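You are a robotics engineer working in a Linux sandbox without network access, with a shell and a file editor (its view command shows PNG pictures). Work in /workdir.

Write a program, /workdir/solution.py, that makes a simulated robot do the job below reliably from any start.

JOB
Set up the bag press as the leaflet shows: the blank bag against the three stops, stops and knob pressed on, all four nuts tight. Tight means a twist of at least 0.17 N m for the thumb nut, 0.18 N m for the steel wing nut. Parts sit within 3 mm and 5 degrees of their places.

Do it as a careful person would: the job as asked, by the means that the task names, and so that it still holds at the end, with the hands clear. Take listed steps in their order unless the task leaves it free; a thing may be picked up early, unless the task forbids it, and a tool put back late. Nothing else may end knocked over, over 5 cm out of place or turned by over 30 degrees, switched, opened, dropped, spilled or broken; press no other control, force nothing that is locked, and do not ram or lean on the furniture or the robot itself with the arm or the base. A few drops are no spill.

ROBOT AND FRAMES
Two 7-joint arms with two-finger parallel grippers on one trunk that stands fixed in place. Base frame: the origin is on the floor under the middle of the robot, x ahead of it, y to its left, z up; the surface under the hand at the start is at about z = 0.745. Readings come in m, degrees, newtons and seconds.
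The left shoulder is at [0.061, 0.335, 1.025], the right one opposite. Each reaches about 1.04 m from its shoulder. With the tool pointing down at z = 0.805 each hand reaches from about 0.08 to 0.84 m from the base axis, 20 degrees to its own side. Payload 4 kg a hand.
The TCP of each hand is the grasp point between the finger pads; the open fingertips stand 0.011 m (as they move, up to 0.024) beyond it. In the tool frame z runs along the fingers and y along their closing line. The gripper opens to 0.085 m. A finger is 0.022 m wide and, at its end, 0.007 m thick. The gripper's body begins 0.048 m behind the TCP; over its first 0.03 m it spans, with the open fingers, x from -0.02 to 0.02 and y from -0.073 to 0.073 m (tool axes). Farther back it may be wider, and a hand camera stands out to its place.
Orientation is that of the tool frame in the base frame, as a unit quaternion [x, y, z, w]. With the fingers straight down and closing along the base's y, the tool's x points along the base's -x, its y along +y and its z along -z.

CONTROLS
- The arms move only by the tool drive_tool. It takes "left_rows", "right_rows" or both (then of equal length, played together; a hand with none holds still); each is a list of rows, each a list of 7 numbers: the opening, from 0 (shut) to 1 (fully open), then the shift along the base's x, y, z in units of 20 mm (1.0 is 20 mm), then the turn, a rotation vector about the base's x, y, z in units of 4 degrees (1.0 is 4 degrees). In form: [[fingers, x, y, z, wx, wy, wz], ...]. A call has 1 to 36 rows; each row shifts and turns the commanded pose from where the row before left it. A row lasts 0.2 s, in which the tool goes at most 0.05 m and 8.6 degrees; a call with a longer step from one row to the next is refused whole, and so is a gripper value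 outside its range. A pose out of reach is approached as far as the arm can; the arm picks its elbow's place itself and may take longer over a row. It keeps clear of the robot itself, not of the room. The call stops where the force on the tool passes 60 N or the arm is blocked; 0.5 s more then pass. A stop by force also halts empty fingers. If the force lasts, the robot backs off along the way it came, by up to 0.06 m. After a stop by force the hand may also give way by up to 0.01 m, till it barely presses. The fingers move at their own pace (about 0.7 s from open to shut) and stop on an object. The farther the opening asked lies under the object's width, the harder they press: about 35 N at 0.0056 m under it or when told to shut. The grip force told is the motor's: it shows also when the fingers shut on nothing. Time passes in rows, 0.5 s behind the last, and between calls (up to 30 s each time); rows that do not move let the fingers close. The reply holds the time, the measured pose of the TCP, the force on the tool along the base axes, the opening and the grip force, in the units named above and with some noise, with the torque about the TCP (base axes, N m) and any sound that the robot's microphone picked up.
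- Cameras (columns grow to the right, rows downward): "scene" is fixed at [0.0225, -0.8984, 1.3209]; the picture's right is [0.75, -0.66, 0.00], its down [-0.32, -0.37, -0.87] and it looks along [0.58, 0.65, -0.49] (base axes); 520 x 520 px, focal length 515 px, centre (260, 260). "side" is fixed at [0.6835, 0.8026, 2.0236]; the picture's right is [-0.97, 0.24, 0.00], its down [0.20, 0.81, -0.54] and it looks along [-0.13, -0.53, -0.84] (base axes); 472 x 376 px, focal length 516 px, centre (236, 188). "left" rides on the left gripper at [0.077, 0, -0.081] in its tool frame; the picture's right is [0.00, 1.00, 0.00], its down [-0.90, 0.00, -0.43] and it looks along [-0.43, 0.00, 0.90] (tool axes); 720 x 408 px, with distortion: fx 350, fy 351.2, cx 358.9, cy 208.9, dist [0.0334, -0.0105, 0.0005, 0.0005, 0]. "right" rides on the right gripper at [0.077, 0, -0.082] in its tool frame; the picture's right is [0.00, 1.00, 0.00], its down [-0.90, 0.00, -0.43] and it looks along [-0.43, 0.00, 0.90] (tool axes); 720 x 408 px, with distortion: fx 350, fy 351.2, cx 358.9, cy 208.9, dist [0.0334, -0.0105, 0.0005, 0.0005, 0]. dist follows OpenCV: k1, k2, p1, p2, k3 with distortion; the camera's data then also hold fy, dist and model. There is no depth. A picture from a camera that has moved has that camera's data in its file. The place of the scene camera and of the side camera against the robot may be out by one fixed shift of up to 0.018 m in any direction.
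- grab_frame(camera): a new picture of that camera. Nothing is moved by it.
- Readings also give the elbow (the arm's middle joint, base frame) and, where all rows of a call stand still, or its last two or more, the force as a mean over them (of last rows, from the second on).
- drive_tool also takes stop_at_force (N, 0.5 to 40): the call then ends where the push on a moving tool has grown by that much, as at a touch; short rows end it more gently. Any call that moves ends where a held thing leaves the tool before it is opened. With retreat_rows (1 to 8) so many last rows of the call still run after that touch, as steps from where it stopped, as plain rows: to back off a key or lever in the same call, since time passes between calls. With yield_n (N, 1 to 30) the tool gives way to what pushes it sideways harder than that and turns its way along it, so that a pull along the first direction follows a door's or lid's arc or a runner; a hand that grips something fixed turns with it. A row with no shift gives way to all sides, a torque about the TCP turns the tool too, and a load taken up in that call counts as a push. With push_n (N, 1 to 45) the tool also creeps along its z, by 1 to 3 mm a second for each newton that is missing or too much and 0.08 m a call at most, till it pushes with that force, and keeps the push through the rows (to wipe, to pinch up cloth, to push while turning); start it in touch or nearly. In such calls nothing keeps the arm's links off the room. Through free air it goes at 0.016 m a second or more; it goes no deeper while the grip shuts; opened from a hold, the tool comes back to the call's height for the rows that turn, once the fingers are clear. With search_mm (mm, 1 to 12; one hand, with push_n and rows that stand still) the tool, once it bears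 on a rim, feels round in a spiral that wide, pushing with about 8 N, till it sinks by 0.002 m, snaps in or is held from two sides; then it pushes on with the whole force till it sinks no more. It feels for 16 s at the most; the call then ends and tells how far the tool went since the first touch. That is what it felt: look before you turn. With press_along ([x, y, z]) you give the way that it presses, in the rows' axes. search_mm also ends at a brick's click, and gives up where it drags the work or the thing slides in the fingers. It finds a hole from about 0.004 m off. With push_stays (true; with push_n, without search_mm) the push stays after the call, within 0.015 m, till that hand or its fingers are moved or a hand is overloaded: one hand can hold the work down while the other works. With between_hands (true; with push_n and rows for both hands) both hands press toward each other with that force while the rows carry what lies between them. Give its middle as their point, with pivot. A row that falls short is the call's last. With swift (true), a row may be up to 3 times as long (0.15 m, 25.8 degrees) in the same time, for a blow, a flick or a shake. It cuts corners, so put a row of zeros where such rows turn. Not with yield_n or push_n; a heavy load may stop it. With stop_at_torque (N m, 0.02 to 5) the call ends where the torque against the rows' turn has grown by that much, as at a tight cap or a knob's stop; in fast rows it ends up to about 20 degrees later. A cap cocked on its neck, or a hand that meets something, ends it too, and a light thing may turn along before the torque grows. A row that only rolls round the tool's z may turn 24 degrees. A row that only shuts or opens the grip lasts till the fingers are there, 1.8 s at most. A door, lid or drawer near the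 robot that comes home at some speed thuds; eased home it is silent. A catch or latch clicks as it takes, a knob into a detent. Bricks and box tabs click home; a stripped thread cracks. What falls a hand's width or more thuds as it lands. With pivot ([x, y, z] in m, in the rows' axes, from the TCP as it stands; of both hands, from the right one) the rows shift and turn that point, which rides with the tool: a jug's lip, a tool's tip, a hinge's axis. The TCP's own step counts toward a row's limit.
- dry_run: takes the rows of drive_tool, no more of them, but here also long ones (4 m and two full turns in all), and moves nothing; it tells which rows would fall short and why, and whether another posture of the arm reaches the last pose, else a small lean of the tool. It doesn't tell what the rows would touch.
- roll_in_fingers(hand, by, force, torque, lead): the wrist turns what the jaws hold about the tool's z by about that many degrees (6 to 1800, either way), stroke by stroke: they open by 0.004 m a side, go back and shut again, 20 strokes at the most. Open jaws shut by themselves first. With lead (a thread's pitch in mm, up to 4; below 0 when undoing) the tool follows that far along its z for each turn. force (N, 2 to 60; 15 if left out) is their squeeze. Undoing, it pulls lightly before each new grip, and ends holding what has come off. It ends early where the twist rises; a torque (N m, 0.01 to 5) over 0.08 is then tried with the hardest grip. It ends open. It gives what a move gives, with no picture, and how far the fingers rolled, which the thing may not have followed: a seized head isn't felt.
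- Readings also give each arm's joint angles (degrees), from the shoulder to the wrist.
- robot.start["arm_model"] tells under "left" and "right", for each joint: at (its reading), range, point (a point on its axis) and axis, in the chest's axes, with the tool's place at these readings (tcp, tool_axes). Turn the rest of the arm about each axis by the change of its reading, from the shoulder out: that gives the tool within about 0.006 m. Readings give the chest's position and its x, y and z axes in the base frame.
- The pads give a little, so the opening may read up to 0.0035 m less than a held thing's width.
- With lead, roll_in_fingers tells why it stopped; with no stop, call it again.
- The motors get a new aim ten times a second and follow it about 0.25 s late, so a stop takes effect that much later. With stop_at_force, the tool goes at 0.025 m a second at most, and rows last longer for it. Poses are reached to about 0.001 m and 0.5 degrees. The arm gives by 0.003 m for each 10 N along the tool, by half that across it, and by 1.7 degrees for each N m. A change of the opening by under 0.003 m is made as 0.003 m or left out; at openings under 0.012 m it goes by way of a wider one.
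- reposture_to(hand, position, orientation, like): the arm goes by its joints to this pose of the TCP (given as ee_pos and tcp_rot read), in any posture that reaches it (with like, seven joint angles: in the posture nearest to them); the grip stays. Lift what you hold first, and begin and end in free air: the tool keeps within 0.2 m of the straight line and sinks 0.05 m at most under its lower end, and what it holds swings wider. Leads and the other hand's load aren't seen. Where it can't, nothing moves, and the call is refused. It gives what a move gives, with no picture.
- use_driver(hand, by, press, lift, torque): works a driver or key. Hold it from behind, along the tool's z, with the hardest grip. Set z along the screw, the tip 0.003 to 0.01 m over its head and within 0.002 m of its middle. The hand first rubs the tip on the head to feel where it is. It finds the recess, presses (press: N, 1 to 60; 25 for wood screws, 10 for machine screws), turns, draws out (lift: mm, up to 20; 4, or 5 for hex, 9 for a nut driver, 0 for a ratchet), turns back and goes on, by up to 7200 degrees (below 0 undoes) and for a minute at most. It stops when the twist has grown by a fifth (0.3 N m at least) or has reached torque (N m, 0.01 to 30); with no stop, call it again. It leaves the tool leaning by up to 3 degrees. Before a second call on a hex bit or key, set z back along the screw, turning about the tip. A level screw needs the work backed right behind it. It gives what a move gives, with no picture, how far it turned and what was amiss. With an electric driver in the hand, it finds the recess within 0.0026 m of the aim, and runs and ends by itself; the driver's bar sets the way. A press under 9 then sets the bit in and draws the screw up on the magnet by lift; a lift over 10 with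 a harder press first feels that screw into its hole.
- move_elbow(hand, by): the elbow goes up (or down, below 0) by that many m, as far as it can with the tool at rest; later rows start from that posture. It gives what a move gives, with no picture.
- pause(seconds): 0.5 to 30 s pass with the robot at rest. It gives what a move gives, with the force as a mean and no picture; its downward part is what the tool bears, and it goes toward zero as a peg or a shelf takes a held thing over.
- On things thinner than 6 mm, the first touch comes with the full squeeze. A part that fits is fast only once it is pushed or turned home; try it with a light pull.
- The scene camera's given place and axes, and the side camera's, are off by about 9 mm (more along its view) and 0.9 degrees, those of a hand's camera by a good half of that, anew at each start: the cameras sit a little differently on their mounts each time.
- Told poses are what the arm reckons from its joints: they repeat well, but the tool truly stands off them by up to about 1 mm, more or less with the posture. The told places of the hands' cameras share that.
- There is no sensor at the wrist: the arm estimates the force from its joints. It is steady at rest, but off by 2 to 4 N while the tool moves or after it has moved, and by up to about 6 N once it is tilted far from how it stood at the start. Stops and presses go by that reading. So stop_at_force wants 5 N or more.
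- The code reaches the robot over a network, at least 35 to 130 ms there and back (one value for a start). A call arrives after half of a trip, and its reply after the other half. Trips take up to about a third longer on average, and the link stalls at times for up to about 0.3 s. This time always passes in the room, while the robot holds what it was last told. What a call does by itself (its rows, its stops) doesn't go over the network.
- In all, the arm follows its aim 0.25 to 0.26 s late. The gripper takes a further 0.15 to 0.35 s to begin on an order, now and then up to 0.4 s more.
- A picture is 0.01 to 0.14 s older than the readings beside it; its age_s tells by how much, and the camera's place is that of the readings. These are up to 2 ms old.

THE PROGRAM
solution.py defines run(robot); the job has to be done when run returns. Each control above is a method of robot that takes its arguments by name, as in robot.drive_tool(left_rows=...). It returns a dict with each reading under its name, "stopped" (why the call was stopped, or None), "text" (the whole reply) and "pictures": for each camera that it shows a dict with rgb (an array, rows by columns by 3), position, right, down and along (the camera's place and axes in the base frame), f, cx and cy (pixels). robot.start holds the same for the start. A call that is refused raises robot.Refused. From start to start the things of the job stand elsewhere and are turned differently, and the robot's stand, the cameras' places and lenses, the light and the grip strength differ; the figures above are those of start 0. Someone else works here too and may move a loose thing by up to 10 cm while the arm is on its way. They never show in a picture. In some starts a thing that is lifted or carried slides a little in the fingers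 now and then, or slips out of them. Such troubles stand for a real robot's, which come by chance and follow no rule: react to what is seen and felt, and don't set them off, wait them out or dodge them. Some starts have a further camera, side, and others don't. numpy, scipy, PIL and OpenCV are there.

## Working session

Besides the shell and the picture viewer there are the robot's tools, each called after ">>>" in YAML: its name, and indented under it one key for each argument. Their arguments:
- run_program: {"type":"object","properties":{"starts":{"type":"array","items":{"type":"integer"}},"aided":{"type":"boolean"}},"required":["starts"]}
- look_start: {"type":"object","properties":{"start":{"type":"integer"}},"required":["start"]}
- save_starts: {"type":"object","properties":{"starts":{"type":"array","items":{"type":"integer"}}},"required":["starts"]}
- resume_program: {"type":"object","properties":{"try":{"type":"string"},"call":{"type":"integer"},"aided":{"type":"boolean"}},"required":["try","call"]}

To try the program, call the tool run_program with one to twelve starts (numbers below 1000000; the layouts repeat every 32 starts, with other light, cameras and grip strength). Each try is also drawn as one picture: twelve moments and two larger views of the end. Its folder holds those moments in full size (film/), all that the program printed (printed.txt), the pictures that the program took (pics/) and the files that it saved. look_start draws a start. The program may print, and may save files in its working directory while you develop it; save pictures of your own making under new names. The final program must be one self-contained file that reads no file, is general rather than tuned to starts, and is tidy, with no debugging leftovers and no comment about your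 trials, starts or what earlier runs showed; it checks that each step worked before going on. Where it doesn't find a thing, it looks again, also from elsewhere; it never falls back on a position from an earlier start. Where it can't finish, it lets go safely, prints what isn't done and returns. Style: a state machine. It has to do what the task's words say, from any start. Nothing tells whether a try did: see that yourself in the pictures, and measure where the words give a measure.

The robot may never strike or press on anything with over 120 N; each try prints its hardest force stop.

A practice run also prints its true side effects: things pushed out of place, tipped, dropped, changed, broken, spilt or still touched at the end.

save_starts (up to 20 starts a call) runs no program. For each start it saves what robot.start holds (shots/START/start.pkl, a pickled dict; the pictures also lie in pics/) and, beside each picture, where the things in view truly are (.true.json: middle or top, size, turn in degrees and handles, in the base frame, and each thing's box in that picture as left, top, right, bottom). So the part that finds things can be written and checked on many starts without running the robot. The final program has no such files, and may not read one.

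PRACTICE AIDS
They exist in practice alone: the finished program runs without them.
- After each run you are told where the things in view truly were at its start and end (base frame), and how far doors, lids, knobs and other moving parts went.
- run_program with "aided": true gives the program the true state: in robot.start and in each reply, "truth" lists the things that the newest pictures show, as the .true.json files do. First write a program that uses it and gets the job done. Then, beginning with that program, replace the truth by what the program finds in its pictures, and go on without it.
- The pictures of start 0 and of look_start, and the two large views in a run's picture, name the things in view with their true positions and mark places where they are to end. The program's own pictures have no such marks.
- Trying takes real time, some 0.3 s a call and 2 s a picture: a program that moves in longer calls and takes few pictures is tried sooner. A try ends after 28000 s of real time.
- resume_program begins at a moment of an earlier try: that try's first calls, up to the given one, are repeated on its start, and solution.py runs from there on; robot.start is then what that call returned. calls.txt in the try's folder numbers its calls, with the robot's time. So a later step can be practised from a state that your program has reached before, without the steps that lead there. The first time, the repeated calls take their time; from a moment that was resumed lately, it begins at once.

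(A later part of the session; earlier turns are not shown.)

```bash
cd /workdir; cat src/e_find.py; cat src/b_things.py
```

```text
# ---------------------------------------------------------------- finding large things by their outlines

def edge_field(views, chart):
    """The slope field over the chart, averaged over the views."""
    total, count = np.zeros(chart.shape, np.complex64), np.zeros(chart.shape, np.float32)
    fine = Chart(chart.low, chart.high, chart.z, chart.cell / 2)
    for view in views:
        pixels, covered = fine.pixels(view)
        field = slope_field(view.sample(pixels), covered)
        real, imaginary, weight = (cv2.GaussianBlur(a.astype(np.float32), (0, 0), 1)[::2, ::2] for a in (field.real, field.imag, covered))
        total += real + 1j * imaginary
        count += weight
    return total / (count + 0.3)


def outline_candidates(views, shape, resting, height, area, yaws, count):
    """Poses within the area at which the shape's edges at this height coincide with edges in the pictures."""
    points, tangents = resting(shape.points), shape.tangents @ resting.R.T
    rim = (np.abs(points[:, 2] - height) < 2.5 * MM) & (np.abs(tangents[:, 2]) < 0.2) & ~shape.smooth
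    points, tangents = (a[rim, 0] + 1j * a[rim, 1] for a in (points, tangents))
    lengthwise = (tangents ** 2 * np.mean(tangents ** 2).conj()).real >= 0
    weights = np.where(lengthwise, lengthwise.sum(), (~lengthwise).sum()) ** -0.8
    border = int(np.abs(points).max() / area.cell) + 2
    chart = Chart(area.low - border * area.cell, area.high + border * area.cell, area.z + height, area.cell)
    size = [fft.next_fast_len(n) for n in chart.shape]
    spectrum = fft.fft2(edge_field(views, chart), size)
    best, best_yaw = np.zeros(area.shape, np.float32), np.zeros(area.shape)
    for yaw in yaws:
        spin = np.exp(1j * np.radians(yaw))
        cells = points * spin / chart.cell
        template = np.zeros(size, np.complex64)
        np.add.at(template, (np.round(cells.real).astype(int), np.round(cells.imag).astype(int)), weights * (tangents * spin) ** 2)
        match = fft.ifft2(spectrum * fft.fft2(template).conj()).real[border:border + area.shape[0], border:border + area.shape[1]]
        best_yaw[match > best] = yaw
        best = np.maximum(best, match)
    return [placed(*area.grid[row, column], best_yaw[row, column]) @ resting for row, column in peaks(best, 3, 0)[:count]]


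def level_shifts(reach, step):
    steps = np.linspace(-reach, reach, 2 * round(reach / step) + 1)
    return np.stack(np.meshgrid(steps, steps, 0), -1).reshape(-1, 3)


def slid_onto_edges(views, shapes, pose, reach):
    """The pose, slid level to where the shapes' edges are best borne out; parallel edges mislead a plain fit."""
    shifts = level_shifts(reach, max(0.6 * MM, reach / 22))
    merit = -0.04 * np.linalg.norm(shifts, axis=1) / reach
    for shape in shapes:
        good, total = 0.0, 10.0
        for view in views:
            index, points, _, normals = shown_edges(view, shape, pose)
            for few in (slice(first, first + 100) for first in range(0, len(index), 100)):
                slopes = view.sample(view.project(points[few] + shifts[:, None]), view.slopes()) @ (1, 1j)
                good += np.maximum(-(slopes * (normals[few] @ (-1j, 1)) ** 2).real, 0) @ shape.weights[index[few]]
            total += shape.weights[index].sum()
        merit += good / total
    return pose.shifted(shifts[merit.argmax()])


def centred_on_pins(views, pins, pose):
    """The pose, slid onto these pins, and how well they show: by their tops if those shine, else by their outlines."""
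    shifts, shines = level_shifts(2.4 * MM, 0.15 * MM), []
    for view, piece in itertools.product(views, pins.pieces):
        rim = piece[piece[:, 2] == piece[:, 2].max()]
        if view.sees(pose(rim)).all():
            rings = [pose(rim + by * unit(rim - rim.mean(0))) + shifts[:, None] for by in (-0.3 * MM, 0.8 * MM)]
            inner, outer = (np.log(view.sample(view.project(ring)).mean(2) + 20) for ring in rings)
            shines.append(np.tanh((inner - outer) / 0.25).mean(1))
    shine = np.mean(shines or [[0]], 0)
    if shine.max() > 0.7:
        return pose.shifted(shifts[shine.argmax()]), shine.max()
    fits = [fit(views, pins, pose.shifted(shift), (1, 1, 0.02, 0.01, 0.01, 0.01), (2, 2)) for shift in level_shifts(1.5 * MM, 1.5 * MM)]
    return max(((pose, edge_score(views, pins, pose)) for pose in fits), key=lambda pair: pair[1])


def colour_peak(views, tone, chart, size):
    """The middle of the square of this size that shows most of the colour."""
    total, count = np.zeros(chart.shape, np.float32), np.full(chart.shape, 1e-3, np.float32)
    for view in views:
        pixels, covered = chart.pixels(view)
        total += view.sample(pixels, view.likeness(tone)) * covered
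        count += covered
    share = cv2.blur(total / count, (round(size / chart.cell),) * 2, borderType=cv2.BORDER_CONSTANT)
    return chart.grid[np.unravel_index(share.argmax(), share.shape)]


def peaks(image, apart, least):
    """(row, column) of the local maxima, the highest first."""
    found = np.argwhere((image == cv2.dilate(image, np.ones((2 * apart + 1,) * 2, np.uint8))) & (image > least))
    return found[np.argsort(-image[tuple(found.T)])]


# ---------------------------------------------------------------- rating a supposed thing

def facing(view, shape, pose, points, normals):
    """Which of the shape's surface points the view shows well."""
    eye = pose.inv(view.pose.p)
    shown = (unit(eye - points) * normals).sum(1) > 0.3
    shown[shown] = view.sees(pose(points[shown])) & ~shape.hides(points[shown], eye)
    return shown


def colour_score(views, kind, pose):
    """The share of the thing's visible surface that has its colour."""
    likeness = [np.zeros(1)]
    for view in views:
        for tone, points, normals in kind.spots:
            shown = facing(view, kind.shape, pose, points, normals)
            if shown.any():
                likeness.append(view.sample(view.project(pose(points[shown]))[None], view.likeness(tone))[0])
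    return np.concatenate(likeness).mean() / 255


def hole_score(views, shape, pose):
    """From 1 where the holes that should show do so, to -1 where they don't."""
    votes = []
    for view in views:
        for centre, normal, radius in shape.marks:
            if facing(view, shape, pose, centre[None], normal[None])[0]:
                u = unit(np.cross(normal, (0.6, 0.7, 0.4)))
                ring = np.array([turn(normal, a) @ u for a in range(0, 360, 45)]) * radius
                inner, outer = view.sample(view.project(pose(centre + [0.45 * ring, 1.55 * ring]))).sum(2) + 30
                votes.append(2 * ramp(np.median(outer) / inner.mean(), 1.05, 1.35) - 1)
    return sum(votes) / (len(votes) + 1)


def sighting(views, kind, pose):
    """A supposed thing, rated by how well the pictures bear it out: about 1 where it truly is."""
    good, total = edge_support(views, kind.shape, pose)
    thing = Thing(kind, pose, good / (total + 3) + 0.4 * colour_score(views, kind, pose) + 0.15 * hole_score(views, kind.shape, pose))
    thing.evidence = good
    return thing


# ---------------------------------------------------------------- finding small things by their colour

def colour_patches(views, chart, tones):
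    """Places where a patch of a small part's colour, size and crispness shows: (tone, place), the clearest first."""
    blur = lambda image, size: cv2.GaussianBlur(image, (0, 0), size / chart.cell)
    total, count = np.zeros((len(tones) + 1,) + chart.shape, np.float32), np.full(chart.shape, 1e-3, np.float32)
    for view in views:
        pixels, covered = chart.pixels(view)
        slope = slope_field(view.sample(pixels), covered)
        crispness = blur(np.abs(slope), 9 * MM) - np.hypot(blur(slope.real, 9 * MM), blur(slope.imag, 9 * MM))
        weight = blur(covered.astype(np.float32), 5 * MM) ** 4 * covered * (0.25 / np.linalg.norm(chart.grid - view.pose.p, axis=2)) ** 4
        total += np.array([crispness] + [view.sample(pixels, view.likeness(tone)) / np.float32(255) for tone in tones]) * weight
        count += weight
    crispness, *likenesses = total / count
    found = []
    for tone, likeness in zip(tones, likenesses):
        strength = (blur(likeness, 7 * MM) - blur(likeness, 25 * MM)) * ramp(crispness, 0.05, 0.25)
        found += [(strength[row, column], tone, chart.grid[row, column])
                  for row, column in peaks(strength, round(0.012 / chart.cell), 0.07)]
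    return [(tone, place) for _, tone, place in sorted(found, key=lambda patch: -patch[0])]


def nearest_views(views, place, count):
    """The nearest few views that show the place and its surroundings."""
    around = place + box(-15, 15, -15, 15, 0, 10) * MM
    showing = ([view for view in views if view.sees(around).mean() > 0.8]
               or [view for view in views if view.sees((around + place) / 2).mean() > 0.6])
    return sorted(showing, key=lambda view: np.linalg.norm(view.pose.p - place))[:count]


def clearest_views(views, shape, pose, count):
    """The few views that show most of the shape from nearest."""
    points = pose(shape.points[::max(1, len(shape.points) // 60)])
    shares = np.array([view.sees(points).mean() for view in views])
    merits = shares / [np.linalg.norm(view.pose.p - pose(shape.centre)) for view in views]
    return [views[i] for i in np.argsort(-merits)[:count] if shares[i] > 0.15]


def silhouette_guesses(views, kind, place, restings):
    """For each way of resting, the turns and places at which the thing best covers its colour in the first view."""
    view = views[0]
    middle = view.project(place)
    half = int(view.focal[0] * (kind.shape.radius + 4 * MM) / ((place - view.pose.p) @ view.pose.R[:, 2]) * 1.2)
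    roam = max(8, half // 2)
    origin = np.round(middle).astype(int) - half
    likeness = (view.likeness(kind.tone) / np.float32(255) - 0.4) * view.open_area
    likeness = cv2.getRectSubPix(likeness, (2 * (half + roam) + 1,) * 2, tuple(origin + half + 0.0))
    guesses = []
    for resting in restings:
        period = 360 // sum(angle_between(same.R @ resting.R[2], resting.R[2]) < 1 for same in kind.same)
        tries = []
        for yaw in range(0, period, 15):
            pose = placed(*place[:2], 0, yaw) @ resting
            mask = view.silhouette(kind.shape, pose, origin, 2 * half + 1)
            _, cover, _, corner = cv2.minMaxLoc(cv2.matchTemplate(likeness, mask, cv2.TM_CCORR))
            centre = pose(kind.shape.centre)
            moved = view.on_level(view.project(centre) + corner - roam, centre[2])[0]
            tries.append((cover, pose.shifted(moved - centre)))
        covers = np.array([cover for cover, _ in tries])
        local = np.flatnonzero((covers >= np.roll(covers, 1)) & (covers >= np.roll(covers, -1)))
        guesses += [tries[i] for i in sorted(local, key=lambda i: -covers[i])[:4]]
    return sorted(guesses, key=lambda guess: -guess[0])


# ---------------------------------------------------------------- kinds of things

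ROUND = [placed(yaw=yaw) for yaw in range(0, 360, 15)]
TWO_WAYS = [Pose(), placed(yaw=180)]


class Kind:
    """A kind of thing: its shape, its pieces' colours, and the motions that leave it the same.

    A pinch is a way to grip it: the middle between the pads, the closing line, the width (mm) and a cost.
    The fingers may take it askew by one of its skews; it then swings square to them as it is lifted.
    """

    def __init__(self, name, shape, tones, pinches=(), same=(Pose(),), count=1, skews=(0,)):
        self.name, self.shape, self.pinches, self.same, self.count, self.skews = name, shape, pinches, same, count, skews
        self.tone = tones[0]
        self.spots = [(tone, *self._face_spots(piece))
                      for tone, piece in zip(itertools.chain(tones, itertools.repeat(tones[-1])), shape.pieces) if tone]

    def _face_spots(self, piece):
        """Points spread over a piece's bare faces, with their normals."""
        hull, random = ConvexHull(piece), np.random.default_rng(0)
        a, b, c = piece[hull.simplices].transpose(1, 0, 2)
        area = np.linalg.norm(np.cross(b - a, c - a), axis=1)
        face = random.choice(len(area), int(np.clip(area.sum() / (8 * MM) ** 2, 6, 80)), p=area / area.sum())
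        points = np.einsum("nk,nkd->nd", random.dirichlet((1, 1, 1), len(face)), piece[hull.simplices[face]])
        normals = hull.equations[face, :3]
        bare = ~self.shape.contains(points + 0.2 * MM * normals)
        for centre, _, radius in self.shape.marks:
            bare &= np.linalg.norm(points - centre, axis=1) > radius + MM
        return points[bare], normals[bare]

    def lying(self, downs, apart):
        """It on the level z = 0 with its middle over the origin, once for each distinct one of its own directions down."""
        found = []
        for down in downs:
            if all(angle_between(same.R @ down, -pose.R[2]) > apart for same in self.same for pose in found):
                R = Rotation.align_vectors([-Z], [down])[0].as_matrix()
                found.append(Pose(np.r_[-(R @ self.shape.centre)[:2], -(self.shape.corners @ R[2]).min()], R))
        return found

    def restings(self):
        """The ways in which it stays lying on a level surface; upright comes first."""
        low, high = self.shape.corners.min(0), self.shape.corners.max(0)
        inside = low + (high - low) * np.random.default_rng(0).random((4000, 3))
        corners = self.shape.corners - inside[self.shape.contains(inside)].mean(0)
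        downs = []
        for *down, height in sorted(np.unique(ConvexHull(corners).equations.round(6), axis=0), key=lambda plane: plane[2]):
            foot = self.lying([np.array(down)], 0)[0].R @ corners[corners @ down + height > -0.05 * MM].T
            if ConvexHull(foot[:2].T, qhull_options="QJ").equations[:, 2].max() < 0.03 * height:
                downs.append(np.array(down))
        return self.lying(downs, 9)

    def holds(self):
        return Grasps(self, False)

    def takes(self):
        return Grasps(self, True) if any(self.skews) else self.holds

    def leanings(self):
        """All the other ways in which it may lie when something props it up."""
        return self.lying(unit(np.random.default_rng(0).normal(size=(300, 3))), 24)


class Grasps:
    """All poses of the tool, in a thing's frame, at which the fingers hold one of its pinches, or else take it."""

    def __init__(self, kind, taking):
        found = []
        for middle, axis, width, cost in kind.pinches:
            across, middle = Z if axis[2] == 0 else np.cross(axis, X), np.array(middle) * MM
            for side, angle, depth in itertools.product((1, -1), range(0, 360, 5), (0, 2.5, 5, 8, 11)):
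                along = turn(axis, angle) @ -across
                tool = Pose(middle + (depth * MM - fingertip(width * MM)) * along, np.c_[np.cross(side * axis, along), side * axis, along])
                if box_gaps(tool.inv(kind.shape.points[::2]), hand_boxes((width + 4) * MM)).min() > 1.2 * MM:
                    for skew in kind.skews:
                        pose = tool.turned(turn(tool.R[:, 0], skew * taking), middle)
                        found.append((pose.p, pose.R, (width + abs(skew * taking) / 3) * MM, cost + 1.2 * ((depth - 9) / 9) ** 2 + abs(skew) / 6))
        self.p, self.R, self.width, self.cost = map(np.array, zip(*found))

    def __getitem__(self, index):
        return Pose(self.p[index], self.R[index])

    def at(self, poses):
        """The tool's places and rotations, by grasp and by pose of the thing."""
        p, R = np.array([pose.p for pose in poses]), np.array([pose.R for pose in poses])
        return p + np.einsum("sij,gj->gsi", R, self.p), R @ self.R[:, None]


class Thing:
    def __init__(self, kind, pose, rating=0.0):
        self.kind, self.shape, self.pose, self.rating = kind, kind.shape, pose, rating
        self.base = self.in_hand = None
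        self.evidence, self.troubles = 0.0, 0

    @property
    def place(self):
        return self.pose(self.shape.centre)

    @property
    def telling_line(self):
        """The line of sight that shows how it lies: the two ends of a stop differ only by a hole, and the bag is thin."""
        return self.pose.R[:, 2] if self.kind in (STOP, BAG) else Z


PLATE = Kind("plate", PLATE_SHAPE, ["green", "wood"])
PINS = Kind("plate's pins", PINS_SHAPE, [None])
MAT = Kind("mat", MAT_SHAPE, ["plain"])
LEAFLET = Kind("leaflet", LEAFLET_SHAPE, ["plain"])
EASEL = Kind("leaflet's easel", EASEL_SHAPE, [None])
HOLDER = Kind("holder", HOLDER_SHAPE, ["wood"])
BAG_STAND = Kind("bag's stand", BAG_STAND_SHAPE, ["wood"])
STOP = Kind("stop", STOP_SHAPE, ["yellow"], [((0, 0, 10), X, 18, 0)], ROUND, 3)
REST = Kind("rest", REST_SHAPE, ["white"], [((0, 0, 13), X, 32, 0), ((0, 0, 13), Y, 16, 0.2), ((0, 0, 11), Z, 22, 0.5)], count=2)
BLOCK = Kind("hinge block", BLOCK_SHAPE, ["blue"],
             [((0, 6, 12), X, 24, 0), ((0, -2.5, 12), Y, 56, 0.6), ((0, 7, 10.5), Z, 21, 0.5)], count=2)
BAR = Kind("hinge bar", BAR_SHAPE, ["plain"], [((0, 8, 14), Y, 16, 0), ((0, 8, 11), Z, 22, 0.5)], skews=(0, -6, 6, -12, 12, -16, 16))
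KEEPER = Kind("keeper", KEEPER_SHAPE, ["black"],
              [((0, 7, 4.5), X, 24, 0), ((0, -12, 4.5), X, 24, 0.5), ((0, -3, 4.5), Y, 56, 0.6), ((0, -3, 4.5), Z, 9, 0.5)],
              [Pose(), Pose((0, 0, 9 * MM), turn(Y, 180))], 2)
THUMB_NUT = Kind("thumb nut", THUMB_NUT_SHAPE, ["yellow"], [((0, 0, 10.6), X, 23.4, 0)], ROUND, 2)
BAG = Kind("bag", BAG_SHAPE, ["plain"], [((x, 47, 0.5), Z, 4, abs(x) / 150) for x in (-80, -40, 0, 40)], skews=(0, -4, 4, -8, 8))
SCREEN = Kind("screen", SCREEN_SHAPE, ["wood"] * 4 + ["green", None],
              [((-90, 0, 12), X, 20, 0), ((90, 0, 12), X, 20, 0), ((0, 85, 12), Y, 20, 0.3)])
JAW = Kind("jaw", JAW_SHAPE, ["red"],
           [((0, -2, 4.2), X, 24, 0), ((0, 3, -0.5), X, 24, 1.5), ((0, -6, 4.2), Y, 40, 0.6), ((0, -10, 4.2), Z, 8.3, 0.5)], count=2)
WING_NUT = Kind("wing nut", WING_NUT_SHAPE, ["steel"], [((0, 0, 8), Y, 15, 0), ((0, 0, 17), X, 39.4, 1)], TWO_WAYS, 2)
KNOB = Kind("knob", KNOB_SHAPE, ["black"], [((0, 0, 19), X, 24, 0)], ROUND)
SQUEEGEE = Kind("squeegee", SQUEEGEE_SHAPE, ["wood", "orange"],
                [((0, 0, 55), Y, 17.2, 0), ((40, 0, 50), Y, 17.2, 0.7), ((25, 0, 32.8), Z, 65.6, 0.5)], TWO_WAYS)
SMALL_KINDS = [STOP, REST, BLOCK, KEEPER, THUMB_NUT, JAW, WING_NUT, KNOB]
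LOOSE_KINDS = [BAG, SCREEN, SQUEEGEE, HOLDER, BAR] + SMALL_KINDS


def lookalikes(tone):
    return [kind for kind in SMALL_KINDS if kind.tone == tone or {kind.tone, tone} == {"white", "steel"}]
```

```bash
cd /workdir; cat src/g_plan.py
```

```text
# ---------------------------------------------------------------- planning ways and looks

SIGHT = np.array([-np.sin(np.radians(19)), 0, np.cos(np.radians(19))])


def route(world, arm, goal, load=None):
    """Waypoints from the arm's aim to the goal that keep the hand and its load clear of everything, or None."""
    hand = hand_boxes(max(arm.opening, arm.asked_opening), min(arm.opening, arm.asked_opening))

    def clearance(pose):
        if load is None:
            return world.clearance(hand, pose)
        return min(world.clearance(hand, pose, load), world.clearance(load.shape.boxes, pose @ load.in_hand, load))

    def above(pose, z, back):
        p = np.r_[pose.p[:2] + back * unit(arm.shoulder + 0.3 * X - pose.p)[:2], max(z, pose.p[2])]
        return Pose(p, pose.R)

    start = arm.aim
    ends = [(end.p, clearance(end)) for end in (start, goal)]
    ways = [[goal]] + [[above(start, z, back), above(goal, z, back), goal]
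                       for z in (0.84, 0.87, 0.91, 0.96, 1.02, 1.08) for back in (0, 0.06, 0.15)]
    for enough, way in itertools.product((min(0.018, 0.005 + 0.08 * distance(start, goal)), 0.005), ways):
        poses = [pose for pose, _ in arm.course(way, 0.015, 6)]
        spans = arm.posture(np.array([pose.p for pose in poses]), np.array([pose.R for pose in poses]))[0]
        if 0.25 < spans.min() and spans.max() < 0.73 and all(
                clearance(pose) >= min(enough, *(gap - MM + 0.2 * np.linalg.norm(pose.p - p) for p, gap in ends)) for pose in poses):
            return way
    return None


def viewpoint(world, arm, target, span, yaw=None, *but, along=Z):
    """A pose of the tool from which its camera sees the target, or None: about this far off, with this yaw, along this line."""
    options = []
    for new_yaw, tip, more in itertools.product(range(-180, 180, 15), (-20, -10, 0, 10, 20), (0, 0.04, 0.1)):
        for away in (0, 12, 24, 36):
            outward = np.cross(unit((target - arm.shoulder) * (1, 1, 0)), Z)
            R = turn(outward, away) @ turn(Z, new_yaw) @ turn(Y, -tip) @ DOWN
            turned = abs(wrap(new_yaw - (arm.yaw if yaw is None else yaw))) / (150 if yaw is None else 20)
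            options.append((target - R @ (CAMERA_PLACE + (span + more) * SIGHT), R, turned + abs(tip) / 30 + away / 15 + more / 0.04))
    p, R, cost = map(np.array, zip(*options))
    cost += arm.strain(p, R) + 5 * ramp(np.abs(R @ SIGHT @ along), 0.6, 0.25)
    around = target + box(-12, 12, -12, 12, 0, 5) * MM
    for i in np.argsort(cost)[:min(400, np.isfinite(cost).sum())]:
        pose = Pose(p[i], R[i])
        if world.clearance(hand_boxes(FULL_OPENING), pose, enough=0.03) >= 0.025 and not any(
                thing.shape.hides(thing.pose.inv(around), thing.pose.inv(pose(CAMERA_PLACE))).any()
                for thing in world.others(*but) if thing.shape.radius > 0.05 and thing.shape.gaps(thing.pose.inv([target]))[0] > 0.02):
            return pose
    return None


# ---------------------------------------------------------------- planning grasps

PLAY = 5 * MM
HOVER = 0.05
DEAREST_TRANSFER = 25
# Ways to open the fingers round a thing, the roomiest first: play on each side, shift along the closing line, and a cost.
GAPES = [(PLAY, 0, 0), (3 * MM, 0, 0.7), (3.5 * MM, 2 * MM, 1.5), (3.5 * MM, -2 * MM, 1.5)]


def footing(kind, grasps, pose, level, easy_lean):
    """By grasp and by the thing's symmetry: what the tool's lean costs; infinite where the hand would meet this level."""
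    p, R = grasps.at([pose @ same for same in kind.same])
    lean = np.degrees(np.arccos(np.clip(-R[..., 2, 2], -1, 1)))
    cost = np.where((lean < 2.6 * easy_lean) & (np.abs(R[..., 2, 1]) < 0.5), (lean / easy_lean) ** 2, np.inf)
    for width in np.unique(grasps.width):
        chosen = np.isfinite(cost) & (grasps.width == width)[:, None]
        heights = p[chosen][:, 2:] + R[chosen][:, 2] @ box_corners(hand_boxes(width + 2 * PLAY, width)).T - level
        cost[chosen] += np.where((heights[:, :48].min(1) > 1.4 * MM) & (heights[:, 48:].min(1) > 8 * MM), 0, np.inf)
    return cost


def way_out(tool):
    """The direction nearest to upward in which the fingers can leave what lies between them."""
    return unit(Z - tool.R[:, 1] * tool.R[2, 1])


def roomiest_gape(world, tool, width, *but):
    """How the fingers can open at this pose and leave it: (play, shift, cost), with an infinite cost if they cannot."""
    for play, shift, cost in GAPES:
        boxes, pose = hand_boxes(width + 2 * play, width), tool.shifted(shift * tool.R[:, 1])
        body = world.clearance(boxes[6:], pose, *but) - 4 * MM
        if body < -2 * MM:
            break
        gap = min(body, world.clearance(boxes[:6], pose, *but))
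        if gap > 0.7 * MM:
            gap = min(gap, *(world.clearance(boxes, pose.shifted(rise * way_out(pose)), *but) for rise in (0.012, 0.03)))
        if gap > 0.7 * MM:
            return play, shift, cost + ramp(gap, 4 * MM, MM)
    return 0.0, 0.0, np.inf


def steadiness(kind, resting):
    """How steadily the thing stands like this: the width of its foot against its height."""
    corners = resting(kind.shape.corners)
    foot = corners[corners[:, 2] < 0.3 * MM, :2]
    return min(np.ptp(foot @ turn(Z, yaw)[:2, 0]) for yaw in range(0, 180, 10)) / corners[:, 2].max()


class End:
    """One end of a transfer: what each grasp costs an arm with the thing at this pose."""

    def __init__(self, world, arm, thing, grasps, pose, cost, rise=HOVER):
        self.world, self.arm, self.thing, self.grasps = world, arm, thing, grasps
        self.poses = [pose @ same for same in thing.kind.same]
        self.cost, self.gapes = cost.copy(), {}
        rows, columns = np.nonzero(np.isfinite(cost))
        rotations = np.array([pose.R for pose in self.poses])[columns]
        p = np.array([pose.p for pose in self.poses])[columns] + np.einsum("nij,nj->ni", rotations, grasps.p[rows])
        R = rotations @ grasps.R[rows]
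        self.cost[rows, columns] += np.maximum(arm.strain(p, R), arm.strain(p + rise * Z, R))

    def best(self, grasp):
        """The thing's pose that suits the grasp best, with the fingers' play and shift there."""
        column = self.cost[grasp].argmin()
        return self.poses[column], *self.gapes[grasp, column]

    def check(self, grasp):
        """Charges the grasp for how near the hand comes to other things; tells whether that was known already."""
        column = self.cost[grasp].argmin()
        if (grasp, column) in self.gapes:
            return True
        tool = self.poses[column] @ self.grasps[grasp]
        *self.gapes[grasp, column], cost = roomiest_gape(self.world, tool, self.grasps.width[grasp], self.thing)
        self.cost[grasp, column] += cost
        return False


@dataclasses.dataclass
class Transfer:
    """How an arm takes a thing from one pose to another; `take` and `hold` are the tool's poses in the thing's frame."""
    arm: Arm
    start: Pose
    goal: Pose
    take: Pose
    hold: Pose
    width: float
    first_opening: float
    last_opening: float
    cost: float
    final: bool = True
    rough: bool = False


def grasp_costs(start, goal):
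    return start.grasps.cost + start.cost.min(1) + goal.cost.min(1)


def cheapest_transfer(start, goal, limit=np.inf):
    """The cheapest transfer between two ends of one arm, or None if there is none under the limit."""
    while True:
        total = grasp_costs(start, goal)
        grasp = total.argmin()
        if total[grasp] >= limit:
            return None
        if start.check(grasp) and goal.check(grasp):
            (first, play, shift), (last, last_play, last_shift) = start.best(grasp), goal.best(grasp)
            width = goal.grasps.width[grasp]
            return Transfer(start.arm, first, last, start.grasps[grasp] @ Pose(shift * Y), goal.grasps[grasp], width,
                            start.grasps.width[grasp] + 2 * play, width + 2 * (last_play - abs(last_shift)), total[grasp])


def turns_of(kind, resting, step):
    """The resting in all its distinct turns about the upright."""
    period = 360 // sum(angle_between(same.R @ resting.R[2], resting.R[2]) < 1 for same in kind.same)
    return [placed(yaw=yaw) @ resting for yaw in range(0, period, step)]


def cheapest_between(starts, goals, limit):
    """The cheapest transfer by any arm between two poses of a thing, or None if there is none under the limit."""
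    chosen = None
    for start, goal in zip(starts, goals):
        chosen = cheapest_transfer(start, goal, chosen.cost if chosen else limit) or chosen
    return chosen


def first_of_chain(stages, toll):
    """The first transfer of the cheapest chain from the first stage to the last, or None.

    Links count at their least possible cost till they are on the best chain; only then is the room for the hand checked.
    """
    costs = np.array([[end.cost.min(1) for end in stage] for stage in stages])
    grasps, known = stages[-1][0].grasps, {}
    links = np.array([(grasps.cost + cost + costs).min((1, 2)) for cost in costs])
    for _ in range(200):
        before = dijkstra(np.where(links < DEAREST_TRANSFER, links + toll, np.inf), indices=0, return_predecessors=True)[1]
        chain = [len(stages) - 1]
        while chain[0] > 0:
            chain.insert(0, before[chain[0]])
        if chain[0] < 0:
            return None
        a, b = next((link for link in itertools.pairwise(chain) if link not in known), (None, None))
        if a is None:
            return dataclasses.replace(known[0, chain[1]], final=len(chain) == 2)
        transfer = cheapest_between(stages[a], stages[b], links[a, b] + 2)
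        if transfer:
            known[a, b] = transfer
        links[a, b] = transfer.cost if transfer else links[a, b] + 2
        for i in (a, b):
            costs[i] = [end.cost.min(1) for end in stages[i]]
            links[i] = links[:, i] = np.maximum(links[i], (grasps.cost + costs[i] + costs).min((1, 2)))
    return None


def plan_transfer(world, arms, thing, goal, entry, toll):
    """The next transfer on the thing's cheapest way to the goal; every setting down on the way costs the toll."""
    kind = thing.kind
    start_footing = footing(kind, kind.takes, thing.pose, thing.pose(thing.shape.corners)[:, 2].min(), 30)
    goal_footing = footing(kind, kind.holds, goal, PLATE_LEVEL, 15)
    starts = [End(world, arm, thing, kind.takes, thing.pose, start_footing + bias) for arm, bias in arms.items()]
    goals = [End(world, arm, thing, kind.holds, goal, goal_footing, entry + 0.02) for arm in arms]
    direct = cheapest_between(starts, goals, DEAREST_TRANSFER if kind is BAG else toll + 1)
    if direct or kind is BAG:
        return direct
    spots, stages = world.free_spots(thing, [thing.place, (0.5, 0)] + [arm.easy_spot for arm in arms]), []
    for resting in kind.restings:
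        stand = footing(kind, kind.holds, resting, 0, 30) + 1.5 * ramp(steadiness(kind, resting), 0.3, 0.05)
        poses = [way.shifted(spot) for way in turns_of(kind, resting, 30) for spot in spots if np.isfinite(stand).any()]
        stages += [[End(world, arm, thing, kind.holds, pose, stand) for arm in arms] for pose in poses if world.has_room(thing, pose)]
    return first_of_chain([starts] + stages + [goals], toll)


def plan_moving_aside(world, arms, thing):
    """A transfer that sets the thing down on a free spot, lying as it does now; or None."""
    kind, resting, transfers = thing.kind, nearest_resting(thing.kind, thing.pose)[0], []
    start_footing = footing(kind, kind.takes, thing.pose, thing.pose(thing.shape.corners)[:, 2].min(), 30)
    stand = footing(kind, kind.holds, resting, 0, 30)
    for arm, bias in arms.items():
        start = End(world, arm, thing, kind.takes, thing.pose, start_footing + bias)
        spot = world.free_spots(thing, [arm.easy_spot], MAT_LEVEL)[0]
        transfers += [cheapest_transfer(start, End(world, arm, thing, kind.holds, way.shifted(spot), stand), 12)
                      for way in turns_of(kind, resting, 30) if world.has_room(thing, way.shifted(spot))]
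    return min((dataclasses.replace(transfer, final=False) for transfer in transfers if transfer), key=lambda it: it.cost, default=None)


def rough_grips(thing):
    """All level closing lines across the thing, whatever its faces, and across the bar's studs: (cost, the tool's pose, the width)."""
    points = thing.pose(thing.shape.points)
    for part in [points] + [thing.pose(stud * MM) for stud in BAR_PINS if thing.kind is BAR]:
        low, size = part.min(0), np.ptp(part, axis=0)
        for yaw, lean in itertools.product(range(0, 360, 15), (0, 15, -15, 20, -20, 30, -30, 45, -45)):
            R = turn(Z, yaw) @ turn(Y, lean) @ DOWN
            for share, ahead in itertools.product((0.15, 0.35, 0.5, 0.6), (-12, -6, 0, 6, 12)):
                tips = low + size * (0.5, 0.5, share) + ahead * MM * unit(R[:, 0] * (1, 1, 0)) + 6 * MM * abs(R[2, 0]) * Z
                local = (points - tips) @ R
                across = local[(np.abs(local[:, 0]) < 11 * MM) & (local[:, 2] < -MM), 1]
                width = np.ptp(across) if len(across) > 5 else 0
                if 5 * MM < width < 0.07:
                    tool = Pose(tips + R @ (0, across.min() + width / 2, -fingertip(width)), R)
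                    yield abs(ahead) / 6 + 3 * share + abs(lean) / 30 + width / 0.02 + 2 * (part is not points), tool, width


def plan_rough_transfer(world, arms, thing):
    """For a thing that no proper grasp reaches: a transfer that carries it, as it lies, to a freer spot; or None."""
    grips, options, goals = list(rough_grips(thing)), [], {}
    p, R = np.reshape([tool.p for _, tool, _ in grips], (-1, 3)), np.reshape([tool.R for _, tool, _ in grips], (-1, 3, 3))
    foot = np.r_[thing.place[:2], thing.pose(thing.shape.corners)[:, 2].min()]
    for arm, bias in arms.items():
        strains = np.maximum(arm.strain(p, R), arm.strain(p + HOVER * Z, R))
        options += [(cost + bias + strain, arm, tool, width) for (cost, tool, width), strain in zip(grips, strains) if strain < np.inf]
        spot = world.free_spots(thing, [arm.easy_spot], PLATE_LEVEL if thing.kind is BAR else MAT_LEVEL)[0]
        ways = [thing.pose.turned(turn(Z, yaw), foot).shifted(spot - foot) for yaw in sorted(range(-120, 121, 15), key=abs)]
        goals[arm] = [way for way in ways if distance(way, thing.pose) > 0.05 and world.has_room(thing, way)]
    for cost, arm, tool, width in sorted(options, key=lambda option: option[0]):
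        if box_gaps(tool.inv(thing.pose(thing.shape.points)), hand_boxes(width + 2 * PLAY)).min() > 2 * MM:
            (play, shift, extra), hold = roomiest_gape(world, tool, width, thing), thing.pose.inv @ tool
            for goal in goals[arm] * bool(extra < np.inf):
                put = goal @ hold
                if arm.strain(put.p, put.R) < 2 and roomiest_gape(world, put, width, thing)[0] == PLAY:
                    return Transfer(arm, thing.pose, goal, hold @ Pose(shift * Y), hold, width, width + 2 * play, width + 2 * PLAY,
                                    cost + extra, False, True)
    return None


def plan_righting(world, arms, nut):
    """For a wing nut that lies flat: a transfer by its wing tips that stands it up so far that it drops onto its foot; or None.

    The fingers brush the ground with their corners; the lower a wing tip lies, the less they may lean.
    """
    tips = nut.pose(np.array([(-19.7, 0, 18), (19.7, 0, 18)]) * MM)
    width, floor = np.linalg.norm((tips[1] - tips[0])[:2]), world.ground(tips)[tips[:, 2].argmin()]
    across = unit((tips[1] - tips[0]) * (1, 1, 0))
    ahead = np.cross(Z, across) * np.sign(np.cross(Z, across) @ nut.pose.R[:, 2])
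    height, options = tips[:, 2].min() + 1.6 * MM - floor, []
    for arm, bias in arms.items():
        spots = world.free_spots(nut, [nut.place, arm.easy_spot], MAT_LEVEL)
        for lean, short, spot, yaw in itertools.product((6, 10, 14, 20, 26, 32), (0, 8, 16, 20, 24), spots, range(-150, 181, 30)):
            R = turn(Z, heading(ahead)) @ turn(Y, lean) @ DOWN
            tool = Pose(np.r_[tips.mean(0)[:2], floor - MM] + 3 * MM * ahead - R @ (11 * MM, 0, fingertip(width)), R)
            overlap, swing = (3 * MM * ahead - height * Z) @ R[:, 2], nut.pose.tilt - short
            goal = Pose(R=turn(Z, yaw) @ turn(np.cross(ahead, Z), swing) @ nut.pose.R)
            goal = goal.shifted(spot - goal(nut.shape.corners)[:, 2].min() * Z)
            put = goal @ nut.pose.inv @ tool
            options.append((bias + 12 * ramp(overlap, 4 * MM, 0) + (lean / 30) ** 2 + (short / 16) ** 2 + ((swing - lean) / 58) ** 4
                            + abs(yaw) / 180 + np.linalg.norm(spot - nut.place) / 0.3
                            + arm.strain(tool.p, tool.R) + arm.strain(put.p, put.R), arm, tool, goal))
    for cost, arm, tool, goal in sorted((option for option in options if option[0] < np.inf), key=lambda option: option[0])[:300]:
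        (play, shift, extra), hold = roomiest_gape(world, tool.raised(4 * MM), width, nut), nut.pose.inv @ tool
        if extra < np.inf and roomiest_gape(world, goal @ hold, width, nut)[0] == PLAY:
            return Transfer(arm, nut.pose, goal, hold @ Pose(shift * Y), hold, width, width + 2 * play, width + 2 * PLAY, cost + extra, False)
    return None


def plan_putting_aside(world, arm, thing):
    """A pose in which the arm can set down the thing as it now holds it, or None."""
    options = []
    hand = hand_boxes(arm.opening + 2 * PLAY, arm.opening)
    for spot, resting, same, yaw in itertools.product(world.free_spots(thing, [thing.place, arm.easy_spot]),
                                                      thing.kind.restings, thing.kind.same, range(0, 360, 30)):
        pose = placed(*spot, yaw) @ resting @ same
        tool = pose @ thing.in_hand.inv
        lean = angle_between(tool.R[:, 2], -Z)
        if lean < 70:
            options.append((lean / 20 + np.linalg.norm(spot - thing.place) / 0.2 + arm.strain(tool.p, tool.R), pose))
    for cost, pose in sorted(options, key=lambda option: option[0]):
        if np.isfinite(cost) and world.has_room(thing, pose) and world.clearance(hand, pose @ thing.in_hand.inv, thing) > 0.3 * MM:
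            return pose
    return None


# ---------------------------------------------------------------- planning presses and strokes

def fingertip_stance(world, arms, point, *but, reach=np.zeros(3)):
    """An arm and a pose at which its shut fingertips stand on the point, or None; they can go on by `reach`, flat side first."""
    options, yaws = [], heading(reach) + np.array([90, -90]) if reach.any() else range(0, 360, 15)
    for (arm, bias), yaw, lean in itertools.product(arms.items(), yaws, (0, 12, -12, 22, -22, 32, -32, 42, -42)):
        R = turn(Z, yaw) @ turn(Y, lean) @ DOWN
        corner = np.array([6.35 * MM * np.sign(-R[2, 0]) * (lean != 0), 0, fingertip(0) - 4.65 * MM])
        p = point + 4.65 * MM * Z - R @ corner
        strain = arm.strain(np.array([p, p + reach, p + 0.03 * Z]), np.array([R] * 3)).max()
        options.append((bias + strain + (lean / 22) ** 2 + abs(wrap(yaw - arm.yaw)) / 360, arm, Pose(p, R)))
    for cost, arm, pose in sorted(options, key=lambda option: option[0]):
        if np.isfinite(cost) and all(world.clearance(hand_boxes(0), pose.shifted(shift + 4 * MM * Z), *but) > 3 * MM
                                     for shift in (0 * reach, reach)):
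            return arm, pose
    return None


def hover_pose(world, arm, thing, tool, landmarks):
    """A pose near this one of the tool from which its camera sees most of the landmarks past the held thing."""
    ahead = unit(tool.R[:, 0] * (1, 1, 0))
    hand, options = hand_boxes(arm.opening), [(0.0, tool)]
    for (back, aside), rise in itertools.product(((0.05, 0), (0.03, 0), (0, 0), (0.02, 0.07), (0.02, -0.07), (-0.04, 0.05), (-0.04, -0.05)),
                                                 (0, 0.03, 0.07)):
        pose = tool.shifted(-back * ahead + aside * np.cross(Z, ahead) + rise * Z)
        held, eye = pose @ thing.in_hand, pose(CAMERA_PLACE)
        if arm.strain(pose.p, pose.R) < np.inf and min(world.clearance(hand, pose, thing), world.clearance(thing.shape.boxes, held, thing)) > 0.01:
            sight = pose.inv(landmarks) - CAMERA_PLACE
            shown = (np.abs(np.degrees(np.arctan2(-sight[:, 0], sight[:, 2])) - 25) < 27) & (np.abs(sight[:, 1]) < 0.9 * sight[:, 2])
            for shape, at in ((thing.shape, held), (finger_shape(round(arm.opening / MM)), pose)):
                shown &= ~shape.hides(at.inv(landmarks), at.inv(eye), 3 * MM)
            options.append(((shown * unit(eye - landmarks)[:, 2] / np.linalg.norm(sight, axis=1)).sum(), pose))
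    return max(options, key=lambda option: option[0])[1]


class Strokes:
    """The tool's poses round a nut, by their yaw; the lean either turns with the nut or stays toward the shoulder."""

    def __init__(self, world, arm, nut, height, opening, lean, carried):
        self.arm, self.lean, self.carried = arm, lean, carried
        self.tips, self.reach = nut.pose.p + height * Z, fingertip(0.022)
        self.outward = unit((nut.pose.p - arm.shoulder) * (1, 1, 0))
        yaws = heading(self.outward) + np.arange(-160, 161, 10)
        poses = [self.at(yaw) for yaw in yaws]
        free = [arm.strain(pose.p, pose.R) < 2.6 and arm.posture(pose.p + 0.035 * Z, pose.R)[0] < 0.7295 and abs(arm.winding(pose, yaw)) < 166
                and world.clearance(hand_boxes(opening), pose, nut) > 2 * MM for pose, yaw in zip(poses, yaws)]
        runs = [[yaw for _, yaw in run] for ok, run in itertools.groupby(zip(free, yaws), key=lambda pair: pair[0]) if ok]
        run = max(runs, key=len, default=[0])
        self.last, self.first = run[0], run[-1]

    def at(self, yaw, rise=0.0):
        if self.carried:
            R = turn(Z, yaw) @ turn(Y, self.lean) @ DOWN
        else:
            R = turn(np.cross(self.outward, Z), self.lean) @ turn(Z, yaw) @ DOWN
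        return Pose(self.tips + rise * Z - self.reach * R[:, 2], R)

    def sweep(self, start, end, rise, gently=False, **options):
        """Turns the tool from one yaw to another."""
        step = 8 if gently or self.carried and self.lean else 20
        yaws = np.linspace(start, end, 2 + int(abs(end - start) / step))
        self.arm.move(self.at(start, rise)) if distance(self.arm.aim, self.at(start, rise)) > 0.2 * MM else None
        return self.arm.move(*[self.at(yaw, rise) for yaw in yaws[1:]], swing=step + 0.3, **options)


def plan_strokes(world, arms, nut, height, opening, carried):
    """The widest and least leaning strokes that an arm can make round the nut, or None."""
    leans = (0, -10, -16, -22, -28, 22) if carried else (0, 4, 8, 12, 16)
    enough = 60 if carried else 230
    options = []
    for (arm, bias), lean in itertools.product(arms.items(), leans):
        strokes = Strokes(world, arm, nut, height, opening, lean, carried)
        if strokes.first - strokes.last >= enough:
            options.append((bias + abs(lean) / 6 + 300 / (strokes.first - strokes.last), strokes))
    return min(options, key=lambda option: option[0], default=(0, None))[1]
```

```bash
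cd /workdir; cat rv.py; cat exp/slip.py; cat tmp/gu.py; cat mon.py; ls runs | tail -20
```

```text
"""reload a dev run: job at a checkpoint, views at calls"""
import sys,os,glob,json,pickle,re
import lib; from lib import *
from dev import montage
_KINDS={k.name:k for k in list(vars(lib).values()) if isinstance(k,Kind)}
_CLS={c.__name__:c for c in (Pose,Thing,World,Arm,Step,Transfer)}
def _unpack(o,memo):
    if isinstance(o,tuple) and o and isinstance(o[0],str) and o[0]=='@kind': return _KINDS[o[1]]
    if isinstance(o,dict) and '@cls' in o:
        if id(o) not in memo:
            x=memo[id(o)]=object.__new__(_CLS[o['@cls']]); vars(x).update({k:_unpack(v,memo) for k,v in o.items() if k!='@cls'})
            if isinstance(x,Thing): x.shape=x.kind.shape
        return memo[id(o)]
    if isinstance(o,(list,tuple)): return type(o)(_unpack(v,memo) for v in o)
    return o
def R(run): return run if '/' in run else '/workdir/runs/'+run
def job(run,call):
    name,d=pickle.load(open(f'{R(run)}/ck_{call:04d}.pkl','rb')); memo={}
    j=object.__new__(Job); vars(j).update({k:_unpack(v,memo) for k,v in d.items()}); j.name=name
    for a in j.arms: a.easy_spot=0.75*a.shoulder+0.45*X
    vars(j).setdefault('obstacle',None)
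    for t in memo.values():
        if isinstance(t,Thing) and 'base' not in vars(t): t.base=j.world.plate if t.seated or t.kind is PINS else None
    return j
def cks(run): return [int(f[-8:-4]) for f in sorted(glob.glob(R(run)+'/ck_*.pkl'))]
import functools
@functools.cache
def _map(run):
    calls=[int(l.split()[0]) for l in open(R(run)+'/calls.txt') if 'grab_frame' in l]
    fs=sorted(glob.glob(R(run)+'/pics/*.png'),key=lambda f:int(os.path.basename(f).split('_')[0]))
    fs=[f for f in fs if not os.path.basename(f).startswith('000_')]
    return dict(zip(calls[len(calls)-len(fs):],fs))
def pics(run,lo=0,hi=10**6):
    return [(n,f[:-4].split('_')[-1]) for n,f in _map(run).items() if lo<n<=hi and f[:-4].split('_')[-1] in('left','right')]
def picture(run,n,cam):
    f=_map(run)[n][:-4]; p=json.load(open(f+'.json')); p['rgb']=cv2.imread(f+'.png')[:,:,::-1].copy(); return p
def view(j,run,n,cam,opening=None):
    a=[a for a in j.arms if a.side==cam][0]; return a.view(picture(run,n,cam),opening)
def states(run):
    out=[]
    for l in open(R(run)+'/log.txt'):
        m=re.match(r'(\w+) (.*?) ?#(\d+) t(\d+) v(\d+)',l)
        if m: out.append((m[1],m[2],int(m[3])))
    return out
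def draw(view,pairs,s=400,pad=12,gain=1.0,dots=True):
    uv=view.project(pairs[0][1](pairs[0][0].corners)); lo=np.maximum(uv.min(0)-pad,0).astype(int); hi=np.minimum(uv.max(0)+pad,view.size).astype(int)
    if (hi<=lo+2).any(): return np.zeros((10,10,3),np.uint8)
    if s>20: s=s/max(hi-lo)
    im=cv2.resize(cv2.convertScaleAbs(view.rgb[lo[1]:hi[1],lo[0]:hi[0],::-1],alpha=gain),None,fx=s,fy=s,interpolation=cv2.INTER_CUBIC)
    for (sh,po),c in zip(pairs*dots,[(255,0,255),(0,255,255),(0,0,255)]*9):
        for p in shown_edges(view,sh,po)[2]: cv2.circle(im,tuple(np.round(((p-lo+0.5)*s-0.5)*8).astype(int)),8,c,-1,cv2.LINE_AA,3)
    return im
def save(ims,cols,scale=1): montage(ims,cols,'/workdir/tmp/a.png',scale)
np.set_printoptions(precision=2,suppress=True,linewidth=200)
def tune(build,th,insts,passes=3,fixed=(),rng=(1.2,0.6,0.3)):
    """insts: (views,pose,slack,axes)"""
    th=dict(th)
    for it in range(passes):
        sh=build(**th)
        insts=[(V,fit(V,sh,p,sl,(6,4,3,2,2) if it==0 else (3,2,2),ax),sl,ax) for V,p,sl,ax in insts]
        for k in th:
            if k in fixed: continue
            ds=np.linspace(-1,1,7)*rng[min(it,len(rng)-1)]; sc=[]
            for d in ds:
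                s=build(**{**th,k:th[k]+d}); sc.append(sum(edge_score(V,s,p) for V,p,_,_ in insts))
            th[k]=round(th[k]+ds[np.argmax(sc)],2)
        print({k:float(v) for k,v in th.items()},round(max(sc)/len(insts),3))
    return build(**th),insts
def instances(runs,kindname,which=('carry','inspect','check')):
    out=[]
    for run in runs:
        S=states(run); C=cks(run)
        for i,(st,kind,n) in enumerate(S[:-1]):
            if kind!=kindname or st not in which or n>3000: continue
            if st=='carry':
                j=job(run,n); v=view(j,run,*pics(run,n)[0]); out.append(([v],v.hand@j.thing.in_hand,(1.5,.3,1.5,.3,1,.3),v.hand.R))
            elif st=='check':
                j=job(run,n); V=[view(j,run,*p,0.085) for p in pics(run,n,S[i+1][2])]
                if V: out.append((j.world.dress(V,j.thing),j.thing.pose,(3,3,2,.5,.5,3),np.eye(3)))
            elif S[i+1][0]=='plan':
                c=[x for x in S[i:i+4] if x[0]=='carry']
                if c:
                    j=job(run,c[0][2]); V=[view(j,run,*p,0.085) for p in pics(run,n,S[i+1][2])]
                    out.append((j.world.dress(V,j.thing),j.thing.pose,(3,3,2,.5,.5,3),np.eye(3)))
    return out
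def HOOK(job):
    rng=np.random.default_rng(int(abs(job.arms[0].pose.p[0])*1e4)+CONF.get('seed',0)); S={'left':None}
    P=CONF.get('slip',{}); drive0=Arm.drive; count={}
    def drive(arm,rows,**o):
        if not job.holding: S['left']=None
        elif S['left'] is None:
            p=P.get(job.thing.kind.name,P.get('all',0))*(count.get(id(job.step),0)<CONF.get('per_step',1))
            S['left']=(3 if rng.random()<CONF.get('at_lift',0.15) else int(rng.integers(6,24))) if rng.random()<p else 10**6
        if job.holding and not o and len(rows)>1:
            k=S['left']
            if k<len(rows):
                S['left']=10**6; count[id(job.step)]=count.get(id(job.step),0)+1
                wide=min(1,(arm.opening+0.010)/FULL_OPENING); k=max(k,1)
                rows=[list(r) for r in rows[:k+2]]
                for r in rows[k-1:]: r[0]=wide
                drive0(arm,rows+[[wide,0,0,0,0,0,0]]*2); drive0(arm,[[arm.asked_opening/FULL_OPENING,0,0,0,0,0,0]])
                arm.reply=dict(arm.reply,stopped='emulated: the held thing left the tool'); arm.news+=' left the tool'
                log('SLIP',job.thing.kind.name,job.world.plate.pose.inv(arm.pose.p)/MM); snap('slip',arm)
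                return arm.reply['stopped']
            S['left']-=len(rows)
        return drive0(arm,rows,**o)
    Arm.drive=drive
    give0=Job.give_up
    def give_up(self):
        k=self.step.kind; log('GIVEUP',k.name); snap('giveup',self.arm)
        if k in(BLOCK,BAR) or self.holding or not self.world.all(PINS): return give0(self)
        drop={KEEPER:[THUMB_NUT],SCREEN:[JAW,WING_NUT,KNOB],JAW:[WING_NUT]}.get(k,[])
        print('gave up',k.name); self.steps=[s for s in self.steps[1:] if s.kind not in drop]; self.lost=self.obstacle=None
        return self.choose
    Job.give_up=give_up
import sys,re
L=open(f'/workdir/runs/{sys.argv[1]}/log.txt').read().split('\n')
which=int(sys.argv[2]) if len(sys.argv)>2 else 0; n=int(sys.argv[3]) if len(sys.argv)>3 else 70
g=[i for i,l in enumerate(L) if 'GIVEUP' in l][which]
s=max([i for i,l in enumerate(L[:g]) if 'SLIP' in l] or [g-60])
out=[]
for l in L[s-2:g+1]:
    if l.startswith('      ') or l.startswith(('choose','follow_hunch','   move_elbow')) or 'hunch [' in l and 'None' in l: continue
    out.append(l[:190])
print('\n'.join(out if len(out)<=n else out[:n-8]+['...']+out[-8:]))
import sys,glob,cv2
from dev import montage
fs=[f for a in sys.argv[3:] for f in sorted(glob.glob(a))]
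montage([cv2.imread(f) for f in fs],int(sys.argv[1]),'/workdir/tmp/a.png',float(sys.argv[2]))
print([f.split('/')[-1] for f in fs])
035_start232
035_start233
035_start237
035_start240
035_start242
036_start231
037_start257
037_start260
037_start261
037_start266
037_start268
037_start270
037_start273
038_start275
038_start278
038_start280
038_start281
038_start282
038_start283
038_start284
```

```bash
cd /workdir; ls runs/038_start280 | grep -i "slip\|giveup"; python3 tmp/gu.py 038_start280 0 40
```

```text
v003_slip_scene.jpg
v004_slip_right.jpg
v012_slip_scene.jpg
v013_slip_right.jpg
v029_slip_scene.jpg
v030_slip_right.jpg
v047_slip_scene.jpg
v048_slip_right.jpg
v078_slip_scene.jpg
v079_slip_right.jpg
v094_slip_scene.jpg
v095_slip_right.jpg
v129_slip_scene.jpg
v130_slip_right.jpg
v137_giveup_scene.jpg
v138_giveup_right.jpg
   gripped 0.015 0.015 [0.278 0.116 -0.293]
carry wing nut #925 t1764 v129 right
   SLIP wing nut [23.1 27.9 83.9]
   go failed True emulated: the held thing left the tool [0.026 0.079 0.008]
   TROUBLE it slipped out of the fingers
recover wing nut #929 t1768 v131 right
inspect wing nut #929 t1768 v131 right
   inspect wing nut ([0.579 0.014 0.726] [0.467 -0.541 0.754] 90.5 0 1.162)
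plan wing nut #933 t1773 v132 right
   transfer right final 0.626 w 15.0 pick [0.467 -0.541 0.784] -89.5 [-0 0 0] put [0.649 -0.074 0.833] -0.234 [0 0 -0]
grasp wing nut #933 t1773 v132 right
   pregrasp [0.007 -0.162 0] [0 -0 -0.39] (93.3 124.1) 0.734
   gripped 0.015 0.015 [0.237 0.114 -0.393]
carry wing nut #939 t1782 v133 right
   held ([0.523 0.003 0] [-0 -0.003 0]) ([0.437 0.004 0.127] [-0 -0.277 0.001]) (0.646 0.646)
   base [-0.45 0 0] 0.94
seat wing nut #941 t1787 v135 right
   seat [0.041 -1.087 6.7] [-0.344 0.004 0.005] [1 -1.4 1.6] stopped in row 10 (right hand): the force on the t
fasten wing nut #946 t1794 v135 right
screw_wing_nut wing nut #946 t1794 v135 right
   strokes right 0 183.8 -136.2 6.7
   stroke 6.7 179.8 -121.2 [-0.359 -0.218 0.376] [0.6 -0.6 -1] [-0.19 0.15 0.02] 
   stroke 6.0 93.8 -121.2 [-0.159 0.382 0.514] [-0.5 0 -0.5] [-0.08 0.25 0.04] 
   stroke 5.5 93.8 -121.2 [-0.159 0.382 0.214] [0.9 -0.8 -0.5] [-0.07 0.14 0.06] 
   stroke 5.0 93.8 -121.2 [-0.159 0.582 0.914] [2.4 -1.3 -0.5] [0.14 0.4 0.03] 
   stroke 4.5 93.8 -121.2 [-0.059 -0.318 0.714] [0.4 -1.1 -2.0] [0 0.01 0.01] 
   stroke 4.0 93.8 -121.2 [0.041 0.582 0.714] [1.5 -0.8 -2.2] [-0.02 0.18 -0.03] 
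   stroke 3.5 93.8 -121.2 [0.041 0.682 0.214] [0.6 -1.7 -0.9] [0.17 0.05 0.02] 
   stroke 3.0 93.8 -121.2 [0.141 0.382 1.014] [0.9 -0.8 -1] [-0.12 0.21 -0.01] 
   stroke 2.5 93.8 -121.2 [0.241 -0.218 0.814] [0.7 -0.4 -0.6] [-0.07 0.17 0.06] 
   stroke 1.961 93.8 -121.2 [0.141 -0.118 -0.086] [-0.6 -1.5 -1.2] [0.12 0.04 -0.06] 
   stroke 1.461 93.8 -121.2 [0.141 0.282 0.214] [0.4 -1.2 -1.5] [0.08 0.07 0.11] 
...
search wing nut #1025 t1968 v137 right
   plate [0.545 -0.13 0.772] -90.2 hunches ((0.514 white [-144.5 145.1]) (0.304 white [-50.1 -210.0]) (0.242 white [143.5 144.8]) (0.181 white [-110.1 -205.8]) (0.123 white [-236.1 -204.8]) 
search wing nut #1166 t2311 v137 left
   plate [0.545 -0.13 0.772] -90.2 hunches ((0.564 white [57.6 -122.6]) (0.573 white [138.9 -206.3]) (0.291 white [-333.6 -208.2]) (0.013 white [460.5 383.1]) (0.204 white [-198.6 -209.1]) (
search wing nut #1302 t2569 v137 right
   plate [0.545 -0.13 0.772] -90.2 hunches ((0.692 white [315.9 -216.0]) (0.592 white [444.9 -215.5]) (0.464 white [-263.1 -218.4]) (0.272 white [-392.1 -218.9]) (0.419 white [-507.6 -219.4]
search wing nut #1440 t2821 v137 right
   GIVEUP wing nut
```

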